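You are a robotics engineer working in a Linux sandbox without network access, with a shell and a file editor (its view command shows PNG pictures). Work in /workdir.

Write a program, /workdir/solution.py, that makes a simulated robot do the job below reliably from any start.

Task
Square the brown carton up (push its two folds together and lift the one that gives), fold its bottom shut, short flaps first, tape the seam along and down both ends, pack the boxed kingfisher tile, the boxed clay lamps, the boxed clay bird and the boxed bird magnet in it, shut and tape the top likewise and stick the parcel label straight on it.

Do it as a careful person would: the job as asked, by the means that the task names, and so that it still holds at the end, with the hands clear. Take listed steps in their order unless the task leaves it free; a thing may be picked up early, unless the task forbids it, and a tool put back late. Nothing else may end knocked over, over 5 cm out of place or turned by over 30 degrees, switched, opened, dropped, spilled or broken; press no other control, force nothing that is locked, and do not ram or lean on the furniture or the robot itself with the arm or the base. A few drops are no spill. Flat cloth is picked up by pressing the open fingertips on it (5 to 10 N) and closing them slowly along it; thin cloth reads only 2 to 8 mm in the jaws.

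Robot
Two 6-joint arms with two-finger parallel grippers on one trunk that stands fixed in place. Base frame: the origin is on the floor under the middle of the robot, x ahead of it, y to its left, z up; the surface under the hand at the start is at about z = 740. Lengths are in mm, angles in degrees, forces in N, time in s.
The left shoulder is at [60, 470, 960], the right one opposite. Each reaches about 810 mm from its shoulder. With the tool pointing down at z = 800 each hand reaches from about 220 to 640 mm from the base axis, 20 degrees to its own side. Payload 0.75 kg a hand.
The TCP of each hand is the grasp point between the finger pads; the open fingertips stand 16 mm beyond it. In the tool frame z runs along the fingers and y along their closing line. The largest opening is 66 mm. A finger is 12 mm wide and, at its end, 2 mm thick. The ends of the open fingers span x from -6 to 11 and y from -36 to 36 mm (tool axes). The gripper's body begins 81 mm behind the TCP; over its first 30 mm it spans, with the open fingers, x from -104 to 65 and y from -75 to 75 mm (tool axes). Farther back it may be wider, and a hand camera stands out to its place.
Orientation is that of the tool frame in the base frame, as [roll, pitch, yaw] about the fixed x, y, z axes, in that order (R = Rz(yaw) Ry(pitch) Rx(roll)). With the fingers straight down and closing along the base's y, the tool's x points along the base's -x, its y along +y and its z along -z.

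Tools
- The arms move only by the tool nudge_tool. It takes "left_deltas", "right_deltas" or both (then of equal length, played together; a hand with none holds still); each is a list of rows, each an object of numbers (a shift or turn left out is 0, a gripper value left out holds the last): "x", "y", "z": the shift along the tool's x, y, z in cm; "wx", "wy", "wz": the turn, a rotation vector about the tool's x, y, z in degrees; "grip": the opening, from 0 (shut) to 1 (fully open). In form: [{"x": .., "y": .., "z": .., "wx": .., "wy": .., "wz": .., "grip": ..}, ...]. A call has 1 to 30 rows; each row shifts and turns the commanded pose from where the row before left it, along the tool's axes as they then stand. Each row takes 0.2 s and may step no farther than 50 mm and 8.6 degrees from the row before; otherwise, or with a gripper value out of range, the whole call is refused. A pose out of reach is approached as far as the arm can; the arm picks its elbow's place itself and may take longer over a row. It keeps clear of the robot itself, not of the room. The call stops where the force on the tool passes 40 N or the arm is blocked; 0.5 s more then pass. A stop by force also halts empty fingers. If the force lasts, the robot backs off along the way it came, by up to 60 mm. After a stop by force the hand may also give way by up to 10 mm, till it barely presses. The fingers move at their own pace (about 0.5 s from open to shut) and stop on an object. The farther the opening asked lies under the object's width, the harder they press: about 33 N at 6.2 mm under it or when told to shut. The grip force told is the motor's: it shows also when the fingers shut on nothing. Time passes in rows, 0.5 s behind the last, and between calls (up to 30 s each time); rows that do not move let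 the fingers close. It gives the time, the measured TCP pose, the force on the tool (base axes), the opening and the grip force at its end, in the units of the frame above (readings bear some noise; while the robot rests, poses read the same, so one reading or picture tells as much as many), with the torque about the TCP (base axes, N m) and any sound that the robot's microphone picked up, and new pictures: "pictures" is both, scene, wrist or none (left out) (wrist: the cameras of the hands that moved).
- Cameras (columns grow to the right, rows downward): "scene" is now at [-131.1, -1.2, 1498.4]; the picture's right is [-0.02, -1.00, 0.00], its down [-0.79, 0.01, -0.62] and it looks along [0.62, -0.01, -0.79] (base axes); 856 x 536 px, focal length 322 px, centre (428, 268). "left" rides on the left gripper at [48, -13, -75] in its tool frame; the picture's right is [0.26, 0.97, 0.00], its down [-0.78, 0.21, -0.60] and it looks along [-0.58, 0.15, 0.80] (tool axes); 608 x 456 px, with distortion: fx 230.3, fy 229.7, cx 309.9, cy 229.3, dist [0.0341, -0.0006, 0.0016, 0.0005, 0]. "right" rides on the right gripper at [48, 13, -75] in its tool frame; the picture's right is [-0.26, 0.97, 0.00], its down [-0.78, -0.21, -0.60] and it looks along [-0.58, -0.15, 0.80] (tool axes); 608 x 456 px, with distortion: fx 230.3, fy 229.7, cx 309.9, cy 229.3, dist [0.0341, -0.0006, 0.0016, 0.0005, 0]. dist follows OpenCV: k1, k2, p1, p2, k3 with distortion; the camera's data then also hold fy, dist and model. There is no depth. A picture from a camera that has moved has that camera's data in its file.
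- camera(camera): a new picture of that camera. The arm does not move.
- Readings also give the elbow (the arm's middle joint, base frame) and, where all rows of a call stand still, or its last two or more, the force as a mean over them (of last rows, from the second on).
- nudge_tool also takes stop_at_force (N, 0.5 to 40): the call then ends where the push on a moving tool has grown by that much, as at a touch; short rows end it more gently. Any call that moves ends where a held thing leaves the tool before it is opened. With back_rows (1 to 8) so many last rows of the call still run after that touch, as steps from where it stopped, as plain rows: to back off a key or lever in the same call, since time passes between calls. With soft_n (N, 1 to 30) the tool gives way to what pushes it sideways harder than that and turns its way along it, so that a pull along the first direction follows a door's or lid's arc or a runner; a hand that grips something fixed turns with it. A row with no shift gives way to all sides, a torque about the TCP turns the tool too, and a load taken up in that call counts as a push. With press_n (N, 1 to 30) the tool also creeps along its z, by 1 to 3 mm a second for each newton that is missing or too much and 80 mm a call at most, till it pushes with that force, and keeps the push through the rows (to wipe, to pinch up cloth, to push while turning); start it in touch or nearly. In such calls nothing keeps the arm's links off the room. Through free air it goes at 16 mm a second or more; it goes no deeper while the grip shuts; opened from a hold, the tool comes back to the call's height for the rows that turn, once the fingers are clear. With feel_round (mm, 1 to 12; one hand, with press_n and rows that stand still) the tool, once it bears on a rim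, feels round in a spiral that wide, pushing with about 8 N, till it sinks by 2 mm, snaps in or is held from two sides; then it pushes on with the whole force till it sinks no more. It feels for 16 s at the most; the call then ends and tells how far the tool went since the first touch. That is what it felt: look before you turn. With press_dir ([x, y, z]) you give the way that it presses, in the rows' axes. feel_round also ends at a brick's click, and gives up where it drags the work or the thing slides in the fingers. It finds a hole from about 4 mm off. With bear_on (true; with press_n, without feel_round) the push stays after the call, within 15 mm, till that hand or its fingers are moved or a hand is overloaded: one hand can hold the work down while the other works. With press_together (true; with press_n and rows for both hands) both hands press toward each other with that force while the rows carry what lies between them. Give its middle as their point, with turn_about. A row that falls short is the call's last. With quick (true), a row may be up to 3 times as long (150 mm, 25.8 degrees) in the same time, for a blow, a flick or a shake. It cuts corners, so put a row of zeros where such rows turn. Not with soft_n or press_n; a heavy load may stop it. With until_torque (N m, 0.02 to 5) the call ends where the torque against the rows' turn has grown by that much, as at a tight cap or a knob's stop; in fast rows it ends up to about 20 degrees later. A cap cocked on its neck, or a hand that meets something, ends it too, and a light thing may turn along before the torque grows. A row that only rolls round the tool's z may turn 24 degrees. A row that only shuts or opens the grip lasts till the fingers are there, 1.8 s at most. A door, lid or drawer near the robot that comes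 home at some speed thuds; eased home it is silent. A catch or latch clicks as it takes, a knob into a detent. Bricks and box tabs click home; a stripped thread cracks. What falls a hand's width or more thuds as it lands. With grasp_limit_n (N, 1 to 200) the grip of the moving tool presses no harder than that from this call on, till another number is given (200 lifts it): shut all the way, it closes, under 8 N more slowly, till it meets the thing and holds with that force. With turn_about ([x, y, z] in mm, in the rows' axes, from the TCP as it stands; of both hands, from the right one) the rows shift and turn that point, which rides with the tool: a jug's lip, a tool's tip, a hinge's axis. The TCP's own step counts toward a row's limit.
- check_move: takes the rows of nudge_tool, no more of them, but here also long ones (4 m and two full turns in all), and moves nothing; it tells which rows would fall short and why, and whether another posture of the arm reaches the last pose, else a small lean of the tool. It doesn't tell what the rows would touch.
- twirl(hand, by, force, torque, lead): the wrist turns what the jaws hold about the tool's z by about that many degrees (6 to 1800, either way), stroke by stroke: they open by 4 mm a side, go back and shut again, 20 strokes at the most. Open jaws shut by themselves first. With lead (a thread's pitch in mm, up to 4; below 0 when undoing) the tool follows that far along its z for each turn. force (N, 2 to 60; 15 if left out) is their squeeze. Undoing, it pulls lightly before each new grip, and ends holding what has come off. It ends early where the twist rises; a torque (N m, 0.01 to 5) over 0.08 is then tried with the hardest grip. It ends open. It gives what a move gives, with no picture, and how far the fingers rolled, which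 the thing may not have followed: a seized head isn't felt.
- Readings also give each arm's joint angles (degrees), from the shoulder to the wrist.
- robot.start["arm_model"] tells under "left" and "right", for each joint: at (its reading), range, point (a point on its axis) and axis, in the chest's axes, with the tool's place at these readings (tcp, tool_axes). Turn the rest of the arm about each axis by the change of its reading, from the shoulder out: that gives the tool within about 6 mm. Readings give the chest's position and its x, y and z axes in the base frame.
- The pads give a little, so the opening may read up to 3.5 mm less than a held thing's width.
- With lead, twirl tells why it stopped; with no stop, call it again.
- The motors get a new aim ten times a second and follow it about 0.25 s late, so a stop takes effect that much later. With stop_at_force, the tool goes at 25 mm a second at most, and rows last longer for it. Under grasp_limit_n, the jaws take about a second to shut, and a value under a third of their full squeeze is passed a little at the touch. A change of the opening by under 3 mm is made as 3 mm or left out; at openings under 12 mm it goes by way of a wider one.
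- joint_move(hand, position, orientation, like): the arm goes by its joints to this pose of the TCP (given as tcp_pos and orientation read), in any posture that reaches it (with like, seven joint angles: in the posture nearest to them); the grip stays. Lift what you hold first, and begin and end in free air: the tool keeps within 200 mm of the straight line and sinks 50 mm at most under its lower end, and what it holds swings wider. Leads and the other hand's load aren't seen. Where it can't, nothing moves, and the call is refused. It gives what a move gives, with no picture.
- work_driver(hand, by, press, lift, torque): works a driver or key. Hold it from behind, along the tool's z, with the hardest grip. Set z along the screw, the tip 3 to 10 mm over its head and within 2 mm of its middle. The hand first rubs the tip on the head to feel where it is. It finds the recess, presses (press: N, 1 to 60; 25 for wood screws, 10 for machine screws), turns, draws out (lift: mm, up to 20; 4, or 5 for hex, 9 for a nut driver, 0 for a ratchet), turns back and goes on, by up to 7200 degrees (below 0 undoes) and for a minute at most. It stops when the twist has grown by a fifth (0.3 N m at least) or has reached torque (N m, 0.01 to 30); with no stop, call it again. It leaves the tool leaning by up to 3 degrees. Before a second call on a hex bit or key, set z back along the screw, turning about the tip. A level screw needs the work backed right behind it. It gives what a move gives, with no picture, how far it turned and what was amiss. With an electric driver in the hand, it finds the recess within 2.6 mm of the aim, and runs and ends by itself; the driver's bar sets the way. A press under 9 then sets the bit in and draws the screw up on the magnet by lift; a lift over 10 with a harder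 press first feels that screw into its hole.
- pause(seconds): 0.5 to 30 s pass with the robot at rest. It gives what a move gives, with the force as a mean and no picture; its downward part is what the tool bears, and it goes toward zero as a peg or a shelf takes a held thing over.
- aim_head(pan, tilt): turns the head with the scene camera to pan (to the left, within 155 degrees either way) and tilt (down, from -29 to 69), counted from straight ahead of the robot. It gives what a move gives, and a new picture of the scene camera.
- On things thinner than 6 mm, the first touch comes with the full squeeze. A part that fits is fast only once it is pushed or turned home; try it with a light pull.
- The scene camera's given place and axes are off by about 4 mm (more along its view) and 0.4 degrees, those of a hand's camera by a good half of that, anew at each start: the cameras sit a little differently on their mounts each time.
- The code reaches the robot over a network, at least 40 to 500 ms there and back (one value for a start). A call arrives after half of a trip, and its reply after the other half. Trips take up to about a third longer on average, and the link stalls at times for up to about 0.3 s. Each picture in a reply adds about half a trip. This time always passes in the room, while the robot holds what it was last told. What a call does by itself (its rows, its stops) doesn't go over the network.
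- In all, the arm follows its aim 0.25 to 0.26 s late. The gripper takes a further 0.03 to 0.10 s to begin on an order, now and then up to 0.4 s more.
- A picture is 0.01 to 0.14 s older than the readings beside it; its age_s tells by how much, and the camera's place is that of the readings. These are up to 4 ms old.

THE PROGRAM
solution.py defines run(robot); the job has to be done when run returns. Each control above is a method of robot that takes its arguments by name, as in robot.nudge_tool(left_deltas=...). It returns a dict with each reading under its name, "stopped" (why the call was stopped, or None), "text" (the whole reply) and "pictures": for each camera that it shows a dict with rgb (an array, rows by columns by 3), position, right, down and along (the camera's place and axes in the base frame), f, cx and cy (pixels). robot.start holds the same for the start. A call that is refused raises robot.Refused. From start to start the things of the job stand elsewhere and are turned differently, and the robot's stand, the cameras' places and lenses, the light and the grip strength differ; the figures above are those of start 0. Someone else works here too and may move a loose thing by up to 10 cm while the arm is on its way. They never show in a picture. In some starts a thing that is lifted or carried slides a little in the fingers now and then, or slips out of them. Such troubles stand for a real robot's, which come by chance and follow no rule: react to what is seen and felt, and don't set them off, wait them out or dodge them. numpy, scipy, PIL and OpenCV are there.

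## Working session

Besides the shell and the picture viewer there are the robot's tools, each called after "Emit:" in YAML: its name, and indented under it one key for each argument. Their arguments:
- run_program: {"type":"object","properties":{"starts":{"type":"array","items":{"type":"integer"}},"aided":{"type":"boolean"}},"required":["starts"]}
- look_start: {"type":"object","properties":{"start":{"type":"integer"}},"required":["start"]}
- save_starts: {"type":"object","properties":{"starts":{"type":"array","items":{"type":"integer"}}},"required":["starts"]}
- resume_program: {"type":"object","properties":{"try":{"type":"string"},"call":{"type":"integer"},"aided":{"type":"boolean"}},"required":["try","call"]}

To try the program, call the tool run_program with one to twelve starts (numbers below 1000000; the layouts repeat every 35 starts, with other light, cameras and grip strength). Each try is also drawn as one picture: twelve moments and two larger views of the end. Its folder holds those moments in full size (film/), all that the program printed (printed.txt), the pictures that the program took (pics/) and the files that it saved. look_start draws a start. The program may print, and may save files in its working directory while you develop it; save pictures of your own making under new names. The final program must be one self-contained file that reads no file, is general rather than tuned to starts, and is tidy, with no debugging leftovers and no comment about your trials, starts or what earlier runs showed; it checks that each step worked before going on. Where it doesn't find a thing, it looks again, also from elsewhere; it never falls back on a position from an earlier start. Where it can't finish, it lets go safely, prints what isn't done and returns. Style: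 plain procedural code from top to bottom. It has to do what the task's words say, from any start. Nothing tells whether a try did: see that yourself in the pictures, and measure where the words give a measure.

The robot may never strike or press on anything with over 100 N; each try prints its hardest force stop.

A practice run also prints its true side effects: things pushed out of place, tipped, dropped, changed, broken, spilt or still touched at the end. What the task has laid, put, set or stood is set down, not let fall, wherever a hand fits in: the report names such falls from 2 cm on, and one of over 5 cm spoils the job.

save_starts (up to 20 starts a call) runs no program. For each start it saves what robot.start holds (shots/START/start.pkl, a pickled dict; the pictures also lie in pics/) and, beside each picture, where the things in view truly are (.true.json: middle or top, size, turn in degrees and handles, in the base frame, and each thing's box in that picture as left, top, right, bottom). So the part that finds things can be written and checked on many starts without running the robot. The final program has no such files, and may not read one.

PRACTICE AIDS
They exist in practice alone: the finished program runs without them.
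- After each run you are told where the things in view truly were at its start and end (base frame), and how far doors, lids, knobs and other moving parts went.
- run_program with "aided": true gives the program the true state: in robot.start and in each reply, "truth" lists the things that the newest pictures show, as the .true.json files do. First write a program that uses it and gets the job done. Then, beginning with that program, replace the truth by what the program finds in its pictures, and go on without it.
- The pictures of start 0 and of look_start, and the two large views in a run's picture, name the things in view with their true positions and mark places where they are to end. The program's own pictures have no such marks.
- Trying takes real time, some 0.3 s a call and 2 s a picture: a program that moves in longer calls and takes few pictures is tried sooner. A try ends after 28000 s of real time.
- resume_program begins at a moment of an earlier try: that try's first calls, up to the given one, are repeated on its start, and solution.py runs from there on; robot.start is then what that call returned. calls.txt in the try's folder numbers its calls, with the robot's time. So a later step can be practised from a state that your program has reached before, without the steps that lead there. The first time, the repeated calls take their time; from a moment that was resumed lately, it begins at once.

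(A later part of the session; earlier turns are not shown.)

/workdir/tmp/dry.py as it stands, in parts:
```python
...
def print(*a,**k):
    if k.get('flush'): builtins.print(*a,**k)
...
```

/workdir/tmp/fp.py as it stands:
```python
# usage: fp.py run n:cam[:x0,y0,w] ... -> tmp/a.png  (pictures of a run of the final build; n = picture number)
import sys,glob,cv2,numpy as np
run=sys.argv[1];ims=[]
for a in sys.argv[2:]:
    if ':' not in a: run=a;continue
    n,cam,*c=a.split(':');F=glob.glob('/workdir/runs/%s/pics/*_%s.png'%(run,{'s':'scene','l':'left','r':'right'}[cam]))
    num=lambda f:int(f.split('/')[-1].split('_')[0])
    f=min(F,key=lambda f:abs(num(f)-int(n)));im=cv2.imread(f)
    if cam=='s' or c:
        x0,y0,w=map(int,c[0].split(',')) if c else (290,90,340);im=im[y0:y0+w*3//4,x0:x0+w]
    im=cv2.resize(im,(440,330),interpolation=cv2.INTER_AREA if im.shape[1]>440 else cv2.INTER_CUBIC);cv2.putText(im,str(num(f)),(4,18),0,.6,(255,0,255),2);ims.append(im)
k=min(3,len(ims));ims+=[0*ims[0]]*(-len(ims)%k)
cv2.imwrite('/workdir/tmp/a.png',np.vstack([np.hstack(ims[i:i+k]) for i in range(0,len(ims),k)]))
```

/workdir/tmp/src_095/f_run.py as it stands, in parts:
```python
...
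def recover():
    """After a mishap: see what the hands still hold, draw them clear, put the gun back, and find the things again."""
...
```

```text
truly, at the start (base frame, mm): brown carton middle [454.0, 180.0, 742.0], turned -92.0 degrees; boxed kingfisher tile middle [348.0, 451.0, 765.0], turned 124.0 degrees; brown carton inside top [409.0, 182.0, 818.0], turned -92.0 degrees; boxed clay lamps middle [545.0, 406.0, 767.0], turned -23.0 degrees; boxed clay bird middle [456.0, 507.0, 770.0], turned -83.0 degrees; boxed bird magnet middle [625.0, 520.0, 763.0], turned 43.0 degrees; parcel label middle [477.0, -335.0, 827.0], turned -95.0 degrees; brown carton back bottom flap middle [359.0, 34.0, 751.0], turned to 0.0 degrees (shut 90.0, open 0.0); brown carton back wall middle [448.0, 31.0, 751.0], turned to 178.0 degrees (shut 90.0, open 0.0); brown carton front bottom flap middle [365.0, 184.0, 742.0], turned to 0.0 degrees (shut 90.0, open 0.0); brown carton left bottom flap middle [370.0, 214.0, 748.0], turned to 0.0 degrees (shut 90.0, open 0.0); brown carton back top flap middle [537.0, 27.0, 751.0], turned to 0.0 degrees (shut 90.0, open 0.0); order ware board middle [489.0, 445.0, 746.0], turned -93.0 degrees; brown carton left wall middle [455.0, 210.0, 748.0], turned to 2.0 degrees (shut 90.0, open 0.0); blue tape gun middle [482.0, -203.0, 781.0], turned -5.0 degrees; brown carton front top flap middle [542.0, 177.0, 742.0], turned to 0.0 degrees (shut 90.0, open 0.0)
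truly, at the end (base frame, mm): brown carton middle [437.0, 25.0, 792.0], turned -91.0 degrees; parcel label middle [328.0, 21.0, 845.0], turned 1.0 degrees; brown carton right top flap middle [358.0, -45.0, 839.0], turned to 90.0 degrees (shut 90.0, open 0.0); brown carton left top flap middle [362.0, 93.0, 839.0], turned to 90.0 degrees (shut 90.0, open 0.0); brown carton right wall middle [359.0, -83.0, 792.0], turned to 88.4 degrees (shut 90.0, open 0.0); label feeder middle [502.0, -337.0, 789.0], turned -95.0 degrees; brown carton left wall middle [362.0, 131.0, 792.0], turned to 88.4 degrees (shut 90.0, open 0.0); blue tape gun middle [485.0, -202.0, 781.0], turned -5.0 degrees; packing ware board middle [477.0, -269.0, 746.0], turned -95.0 degrees; brown carton back top flap middle [322.0, 23.0, 843.0], turned to 90.3 degrees (shut 90.0, open 0.0); brown carton front top flap middle [399.0, 25.0, 843.0], turned to 90.3 degrees (shut 90.0, open 0.0); order ware board middle [489.0, 445.0, 746.0], turned -93.0 degrees; brown carton back wall middle [284.0, 23.0, 792.0], turned to 91.6 degrees (shut 90.0, open 0.0)
truly, parts that move: brown carton back bottom flap turns from 90 (shut) to 0 (open) degrees: 0 at the start, -6.4 to 90.3 on the way, 90.1 at the end; brown carton back wall turns from 90 (shut) to 0 (open) degrees: 178 at the start, 45 to 178 on the way, 91.6 at the end; brown carton front bottom flap turns from 90 (shut) to 0 (open) degrees: 0 at the start, -1.1 to 90.3 on the way, 90.1 at the end; brown carton left bottom flap turns from 90 (shut) to 0 (open) degrees: 0 at the start, -0.2 to 145.8 on the way, 89.7 at the end; brown carton back top flap turns from 90 (shut) to 0 (open) degrees: 0 at the start, -103 to 90.3 on the way, 90.3 at the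 end; brown carton left wall turns from 90 (shut) to 0 (open) degrees: 2 at the start, 2 to 135 on the way, 88.4 at the end; brown carton front top flap turns from 90 (shut) to 0 (open) degrees: 0 at the start, -99.7 to 90.3 on the way, 90.3 at the end; brown carton left top flap turns from 90 (shut) to 0 (open) degrees: 0 at the start, -76.5 to 142.8 on the way, 90 at the end

start 1034: the program ran to its end; ended at 1107 s after 674 calls; force stops 0; side effects: none; picture: runs/095_start1034/film.png
truly, at the start (base frame, mm): brown carton middle [405.0, 3.0, 742.0], turned -104.0 degrees; boxed kingfisher tile middle [335.0, 334.0, 765.0], turned 48.0 degrees; brown carton inside top [362.0, 14.0, 818.0], turned -104.0 degrees; boxed clay lamps middle [564.0, 193.0, 767.0], turned 32.0 degrees; boxed clay bird middle [414.0, 434.0, 768.0], turned 75.0 degrees; boxed bird magnet middle [508.0, 304.0, 763.0], turned -88.0 degrees; parcel label middle [405.0, -483.0, 827.0], turned -102.0 degrees; brown carton back wall middle [368.0, -142.0, 751.0], turned to 178.0 degrees (shut 90.0, open 0.0); brown carton back bottom flap middle [282.0, -120.0, 751.0], turned to 0.0 degrees (shut 90.0, open 0.0); brown carton front bottom flap middle [319.0, 25.0, 742.0], turned to 0.0 degrees (shut 90.0, open 0.0); brown carton back top flap middle [454.0, -164.0, 751.0], turned to 0.0 degrees (shut 90.0, open 0.0); brown carton left wall middle [413.0, 33.0, 748.0], turned to 2.0 degrees (shut 90.0, open 0.0); brown carton left bottom flap middle [330.0, 54.0, 748.0], turned to 0.0 degrees (shut 90.0, open 0.0); brown carton front top flap middle [491.0, -19.0, 742.0], turned to 0.0 degrees (shut 90.0, open 0.0); brown carton left top flap middle [495.0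, 11.0, 748.0], turned to 0.0 degrees (shut 90.0, open 0.0); order ware board middle [439.0, 288.0, 746.0], turned -93.0 degrees
truly, at the end (base frame, mm): brown carton middle [434.0, 9.0, 792.0], turned -90.0 degrees; parcel label middle [323.0, -1.0, 845.0], turned 2.0 degrees; blue tape gun middle [422.0, -353.0, 781.0], turned -14.0 degrees; brown carton right top flap middle [357.0, -60.0, 839.0], turned to 90.0 degrees (shut 90.0, open 0.0); brown carton left top flap middle [357.0, 78.0, 839.0], turned to 90.0 degrees (shut 90.0, open 0.0); brown carton right wall middle [356.0, -98.0, 792.0], turned to 89.8 degrees (shut 90.0, open 0.0); brown carton left wall middle [357.0, 116.0, 792.0], turned to 89.8 degrees (shut 90.0, open 0.0); order ware board middle [439.0, 288.0, 746.0], turned -93.0 degrees; label feeder middle [432.0, -488.0, 789.0], turned -102.0 degrees; packing ware board middle [415.0, -417.0, 746.0], turned -102.0 degrees; brown carton back top flap middle [318.0, 9.0, 843.0], turned to 90.2 degrees (shut 90.0, open 0.0); brown carton front top flap middle [395.0, 9.0, 843.0], turned to 90.3 degrees (shut 90.0, open 0.0); brown carton back wall middle [280.0, 9.0, 792.0], turned to 90.2 degrees (shut 90.0, open 0.0)
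truly, parts that move: brown carton back wall turns from 90 (shut) to 0 (open) degrees: 178 at the start, 45 to 178 on the way, 90.2 at the end; brown carton back bottom flap turns from 90 (shut) to 0 (open) degrees: 0 at the start, -7.6 to 90.3 on the way, 90.1 at the end; brown carton front bottom flap turns from 90 (shut) to 0 (open) degrees: 0 at the start, -1.1 to 90.3 on the way, 90 at the end; brown carton back top flap turns from 90 (shut) to 0 (open) degrees: 0 at the start, -101.7 to 90.3 on the way, 90.2 at the end; brown carton left wall turns from 90 (shut) to 0 (open) degrees: 2 at the start, 2 to 135 on the way, 89.8 at the end; brown carton left bottom flap turns from 90 (shut) to 0 (open) degrees: 0 at the start, -0.5 to 141.3 on the way, 89.8 at the end; brown carton front top flap turns from 90 (shut) to 0 (open) degrees: 0 at the start, -95.1 to 90.3 on the way, 90.3 at the end; brown carton left top flap turns from 90 (shut) to 0 (open) degrees: 0 at the start, -76.4 to 144.9 on the way, 90 at the end

start 1047: the program ran to its end; ended at 1197 s after 590 calls; force stops 1, the hardest at 40 N; side effects: sh carton back is still touched; picture: runs/095_start1047/film.png
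truly, at the start (base frame, mm): brown carton middle [454.0, 88.0, 742.0], turned -97.0 degrees; boxed kingfisher tile middle [595.0, 258.0, 765.0], turned -110.0 degrees; brown carton inside top [410.0, 94.0, 818.0], turned -97.0 degrees; boxed clay lamps middle [595.0, 420.0, 767.0], turned -29.0 degrees; boxed clay bird middle [480.0, 435.0, 770.0], turned -140.0 degrees; boxed bird magnet middle [345.0, 452.0, 763.0], turned -25.0 degrees; parcel label middle [486.0, -397.0, 827.0], turned -86.0 degrees; brown carton back bottom flap middle [348.0, -50.0, 751.0], turned to 0.0 degrees (shut 90.0, open 0.0); brown carton back wall middle [436.0, -60.0, 751.0], turned to 178.0 degrees (shut 90.0, open 0.0); brown carton front bottom flap middle [366.0, 99.0, 742.0], turned to 0.0 degrees (shut 90.0, open 0.0); brown carton back top flap middle [524.0, -71.0, 751.0], turned to 0.0 degrees (shut 90.0, open 0.0); brown carton left bottom flap middle [373.0, 129.0, 748.0], turned to 0.0 degrees (shut 90.0, open 0.0); brown carton left wall middle [458.0, 118.0, 748.0], turned to 2.0 degrees (shut 90.0, open 0.0); order ware board middle [476.0, 389.0, 746.0], turned -98.0 degrees; blue tape gun middle [472.0, -265.0, 781.0], turned 4.0 degrees; brown carton front top flap middle [542.0, 78.0, 742.0], turned to 0.0 degrees (shut 90.0, open 0.0)
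truly, at the end (base frame, mm): brown carton middle [336.0, -344.0, 847.0], turned -87.0 degrees; boxed clay lamps middle [256.0, -423.0, 770.0], turned -178.0 degrees; boxed clay bird middle [237.0, -354.0, 771.0], turned 2.0 degrees; boxed bird magnet middle [314.0, -347.0, 796.0], turned 4.0 degrees; parcel label middle [487.0, -397.0, 827.0], turned -86.0 degrees; brown carton front top flap middle [281.0, -354.0, 906.0], turned to 47.4 degrees (shut 90.0, open 0.0); brown carton right top flap middle [249.0, -421.0, 854.0], turned to 85.6 degrees (shut 90.0, open 0.0); brown carton left top flap middle [245.0, -285.0, 870.0], turned to 88.5 degrees (shut 90.0, open 0.0); brown carton back top flap middle [165.0, -361.0, 871.0], turned to 7.3 degrees (shut 90.0, open 0.0); brown carton right wall middle [270.0, -453.0, 804.0], turned to 87.9 degrees (shut 90.0, open 0.0); brown carton left wall middle [260.0, -241.0, 831.0], turned to 87.9 degrees (shut 90.0, open 0.0); brown carton front bottom flap middle [320.0, -337.0, 786.0], turned to 89.8 degrees (shut 90.0, open 0.0); brown carton right bottom flap middle [285.0, -408.0, 765.0], turned to 89.7 degrees (shut 90.0, open 0.0); brown carton back wall middle [194.0, -349.0, 788.0], turned to 92.1 degrees (shut 90.0, open 0.0)
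truly, parts that move: brown carton back bottom flap turns from 90 (shut) to 0 (open) degrees: 0 at the start, -1.6 to 90.3 on the way, 90 at the end; brown carton back wall turns from 90 (shut) to 0 (open) degrees: 178 at the start, 45 to 178 on the way, 92.1 at the end; brown carton front bottom flap turns from 90 (shut) to 0 (open) degrees: 0 at the start, 0 to 90.3 on the way, 89.8 at the end; brown carton back top flap turns from 90 (shut) to 0 (open) degrees: 0 at the start, -106.8 to 56.3 on the way, 7.3 at the end; brown carton left bottom flap turns from 90 (shut) to 0 (open) degrees: 0 at the start, -0.8 to 146.2 on the way, 89.7 at the end; brown carton left wall turns from 90 (shut) to 0 (open) degrees: 2 at the start, 2 to 135 on the way, 87.9 at the end; brown carton front top flap turns from 90 (shut) to 0 (open) degrees: 0 at the start, -100.5 to 90.3 on the way, 47.4 at the end; brown carton left top flap turns from 90 (shut) to 0 (open) degrees: 0 at the start, -79.6 to 146.6 on the way, 88.5 at the end
Stopped: the short flaps would not stay folded
Not done: fold the top shut, tape the top, stick the label on, look the label over
```

```bash
cd /workdir; cat > tmp/cs.py <<'E'
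# usage: cs.py run [from] : call string, and scene picture numbers against call numbers
import sys,glob
r=sys.argv[1];a=int(sys.argv[2]) if len(sys.argv)>2 else 0
L=[l.split() for l in open('/workdir/runs/%s/calls.txt'%r)]
out=[{'nudge_tool':'n','camera':'c','joint_move':'J','pause':'P','aim_head':'H'}.get(l[3],'?') for l in L]
for i in range(a,len(out),100): print('%4d'%(i+1),''.join(out[i:i+100]),L[i][1])
P=sorted((int(f.split('/')[-1].split('_')[0]),f.split('_')[-1][0]) for f in glob.glob('/workdir/runs/%s/pics/*.png'%r))
C=[i+1 for i,c in enumerate(out) if c=='c']
print('call>pic',' '.join('%d>%d'%(c,p[0]) for c,p in list(zip(C[::-1],P[::-1]))[::-1] if p[1]=='s' and c>a))
E
python tmp/cs.py 095_start1047 440; python tmp/cs.py 095_start1024 480; python tmp/cs.py 095_start1030 400
```

```text
 441 nnnnnnccnnccnnnnnnnnnnnncccnnnnnnccnnccnnnnnnnncccnnnnnnnnccncccnnnPncccncccnnnPnnncccncccnnnnnnnnJJ 893.8
 541 ncccncccncccncccncccnnnnnncccnnnnnncccnnnnnncccnnn 1101.1
call>pic 447>479 451>483 465>497 474>506 478>510 488>520 499>531 502>534 510>542 514>546 524>556 528>560 542>574 546>578 550>582 554>586 558>590 567>599 576>608 585>617
 481 ncccncccnnnnnncccncccnncccnnnnnnccnnnnnnnJnnPncccnnnnJJnJncccnnnnnncccncccnnnnnccnccnccnccnnnnnncccn 803.7
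 581 cccnnnnnccnccnccnccnnnnnncccncccnnnnnccnccnccnccnnn 967.1
call>pic 482>509 486>513 495>522 499>526 504>531 513>540 527>554 539>566 548>575 552>579 560>587 563>590 566>593 569>596 577>604 581>608 589>616 592>619 595>622 598>625 606>633 610>637 618>645 621>648 624>651 627>654
 401 nnnnnnnncccnnnnnccnnnccnnnnnncccnnnnnncccnnnnnncccnnnnnncccnnn 675.1
call>pic 409>438 417>446 422>451 430>459 439>468 448>477 457>486
```

```bash
cd /workdir && python tmp/fp.py 095_start1047 534:s:290,130,340 542:s:290,130,340 546:s:290,130,340 556:s:290,130,340 560:s:290,130,340 574:s:330,130,440 543:l 544:r 557:l
```

```text
(no output)
```

View /workdir/tmp/a.png

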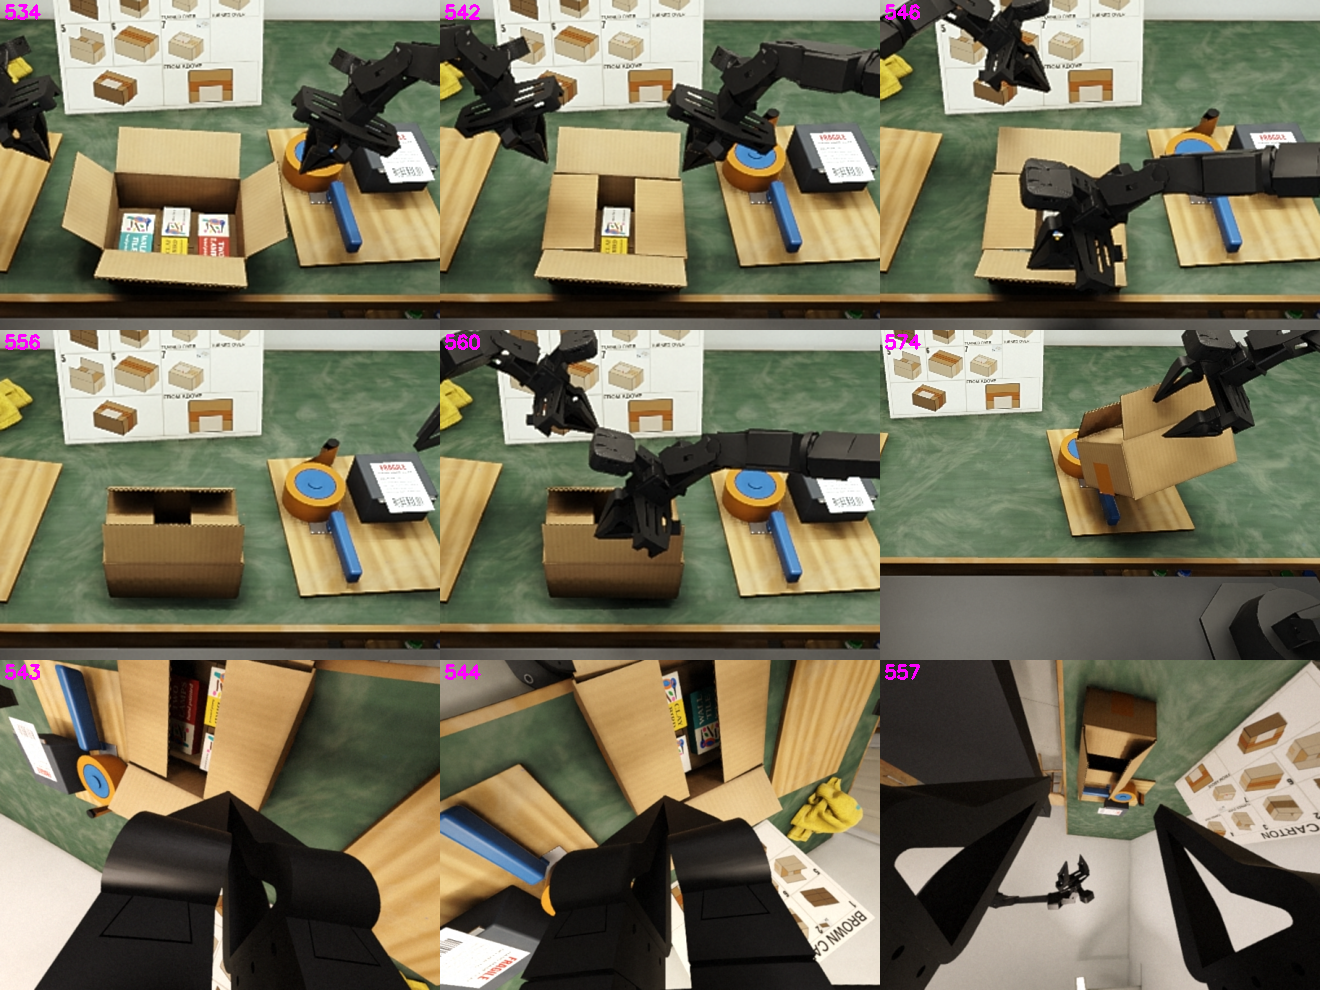

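```bash
cd /workdir
python tmp/fp.py 095_start1024 531:s:330,90,400 540:s:330,90,400 541:r 554:s:330,60,400 566:s:330,90,400 587:s:330,90,400 095_start1030 446:s:150,90,400 451:s:150,90,400 459:s:150,90,400
```

```text
(no output)
```

View /workdir/tmp/a.png

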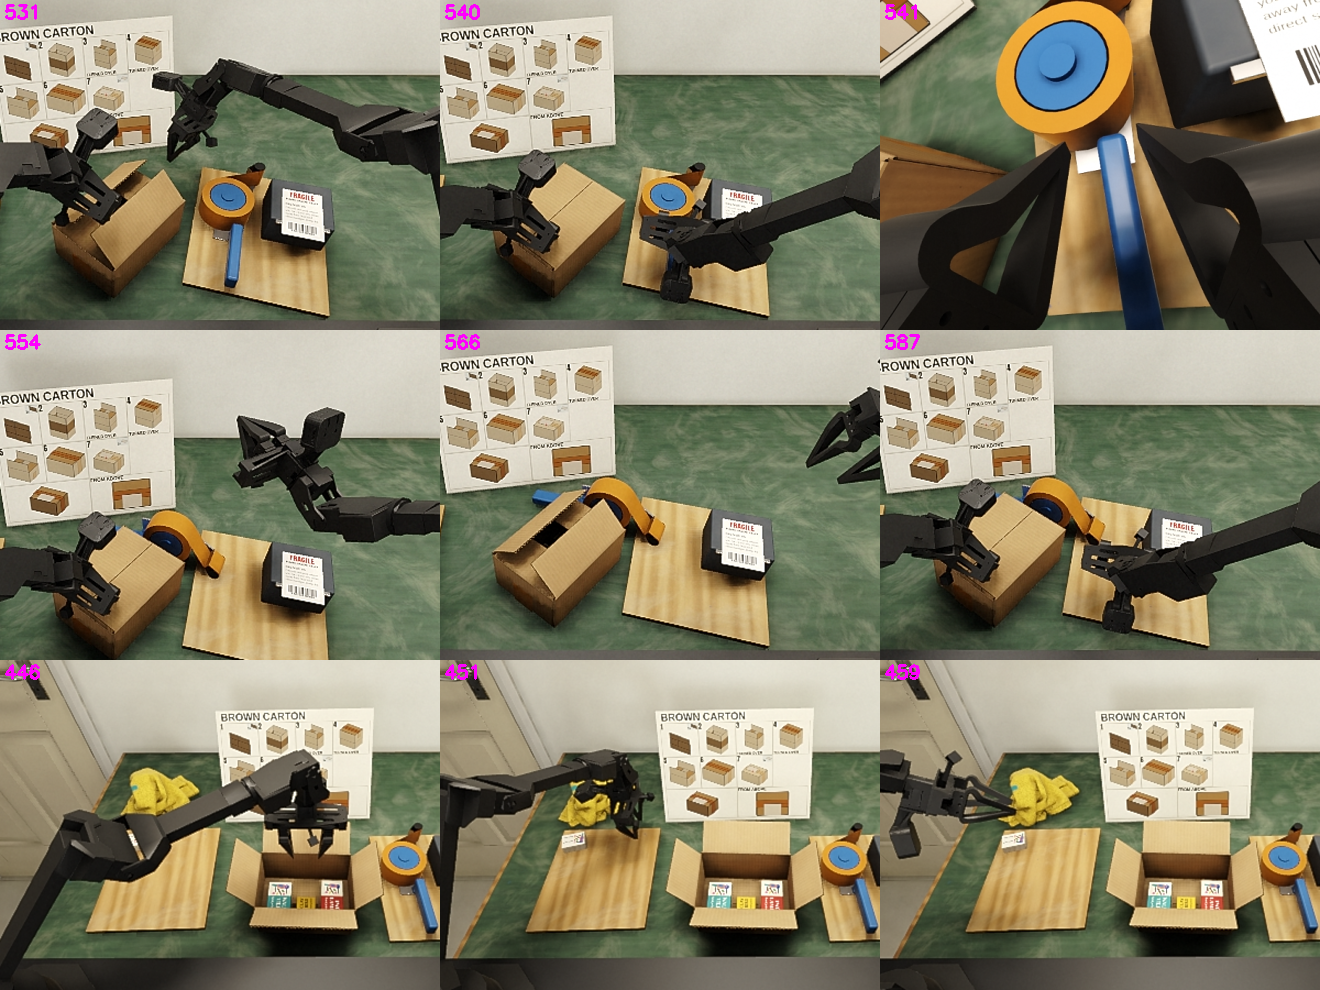

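```bash
cd /workdir && ls src tmp | head -150 && wc -l src/*.py && cat tmp/build.py
```

```text
src:
a_core.py
b_camera.py
c_scene.py
d1_match.py
d2_find.py
e_steps.py
f_run.py

tmp:
a.png
alldry.sh
b.png
ba.py
bind.py
boards.py
brd.py
build.py
built.py
c1.py
c2.py
cl.py
cmp.py
cs.py
d0.txt
d1.txt
d2.py
d3.py
design.py
dist.py
dry.py
e087.py
e088.py
e089.py
e089b.py
e091.py
e093.py
e1.py
e2.py
e3.py
ed.py
feas.py
feas2.py
feas3.py
feas4.py
feas5.py
feas6.py
feas7.py
fl.py
fl2.py
fp.py
fr.py
gap.py
gap2.py
gaps.py
gp2.py
gplace.py
gs.py
h0.txt
h1.txt
hg.py
hg2.py
k.py
k2.py
kfit.py
lag.py
lay.py
lb.py
leaf.py
lint.py
m1.pkl
m7.pkl
match.py
o1.txt
o2.txt
op.py
opf.py
pk.py
plane.py
q.py
r0.txt
r1.txt
r2.py
reach.py
s1.png
s1.py
s2.png
s2.py
s3.png
s3.py
s4.png
s5.png
s6.png
sh.py
sheet.py
solution_089.py
solution_091.py
solution_095.py
src_072
src_073
src_074
src_077
src_081
src_085
src_086
src_087
src_089
src_095
st.py
st2.py
stick.py
stick2.py
t.py
t1.py
t2.py
t3.py
t4.py
t5.py
t6.py
t7.py
t8.py
t9.py
tape1.py
tape2.py
tips.py
tp.py
tq.py
tq2.py
tt.sh
why.py
   491 src/a_core.py
   162 src/b_camera.py
   147 src/c_scene.py
   133 src/d1_match.py
   369 src/d2_find.py
   934 src/e_steps.py
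   109 src/f_run.py
  2345 total
# builds the self-contained program from src/
import glob,re,sys
out=''
for f in sorted(glob.glob('/workdir/src/*.py')):
    out+=''.join(l for l in open(f) if not l.rstrip().endswith('# DEV'))
open(sys.argv[1] if len(sys.argv)>1 else '/workdir/tmp/built.py','w').write(out)
print(len(out.split('\n')),'lines')
```

```bash
cd /workdir && python tmp/cs.py 095_start1030 400; cat tmp/cs.py; cat dev/aided.py; cat dev/stub.py
```

```text
 401 nnnnnnnncccnnnnnccnnnccnnnnnncccnnnnnncccnnnnnncccnnnnnncccnnn 675.1
call>pic 409>438 417>446 422>451 430>459 439>468 448>477 457>486
# usage: cs.py run [from] : call string, and scene picture numbers against call numbers
import sys,glob
r=sys.argv[1];a=int(sys.argv[2]) if len(sys.argv)>2 else 0
L=[l.split() for l in open('/workdir/runs/%s/calls.txt'%r)]
out=[{'nudge_tool':'n','camera':'c','joint_move':'J','pause':'P','aim_head':'H'}.get(l[3],'?') for l in L]
for i in range(a,len(out),100): print('%4d'%(i+1),''.join(out[i:i+100]),L[i][1])
P=sorted((int(f.split('/')[-1].split('_')[0]),f.split('_')[-1][0]) for f in glob.glob('/workdir/runs/%s/pics/*.png'%r))
C=[i+1 for i,c in enumerate(out) if c=='c']
print('call>pic',' '.join('%d>%d'%(c,p[0]) for c,p in list(zip(C[::-1],P[::-1]))[::-1] if p[1]=='s' and c>a))
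exec(open('/workdir/dev/h.py').read());exec(open('/workdir/dev/rep.py').read())
import traceback
NAMES='survey stand foldB tapeB roll splay pack0 pack1 pack2 pack3 foldT tapeT label check'.split()
def steps(first='survey',last='check'):
    J=JOB;NOW.flaws=[]
    for n,(_,*step) in list(zip(NAMES,J))[NAMES.index(first):NAMES.index(last)+1]:
        try: attempt(*step)
        except Exception as x:
            print('FAILED in',n,'call',NOW.n,repr(x),[(a.name,a.lineno) for a in traceback.extract_tb(x.__traceback__)][-4:]);peek();return
        ck(n)
    print('FLAWS' if NOW.flaws else 'ALL OK',NOW.flaws)
exec(open('/workdir/dev/aided.py').read())
def run(robot):
    begin(robot);steps()
```

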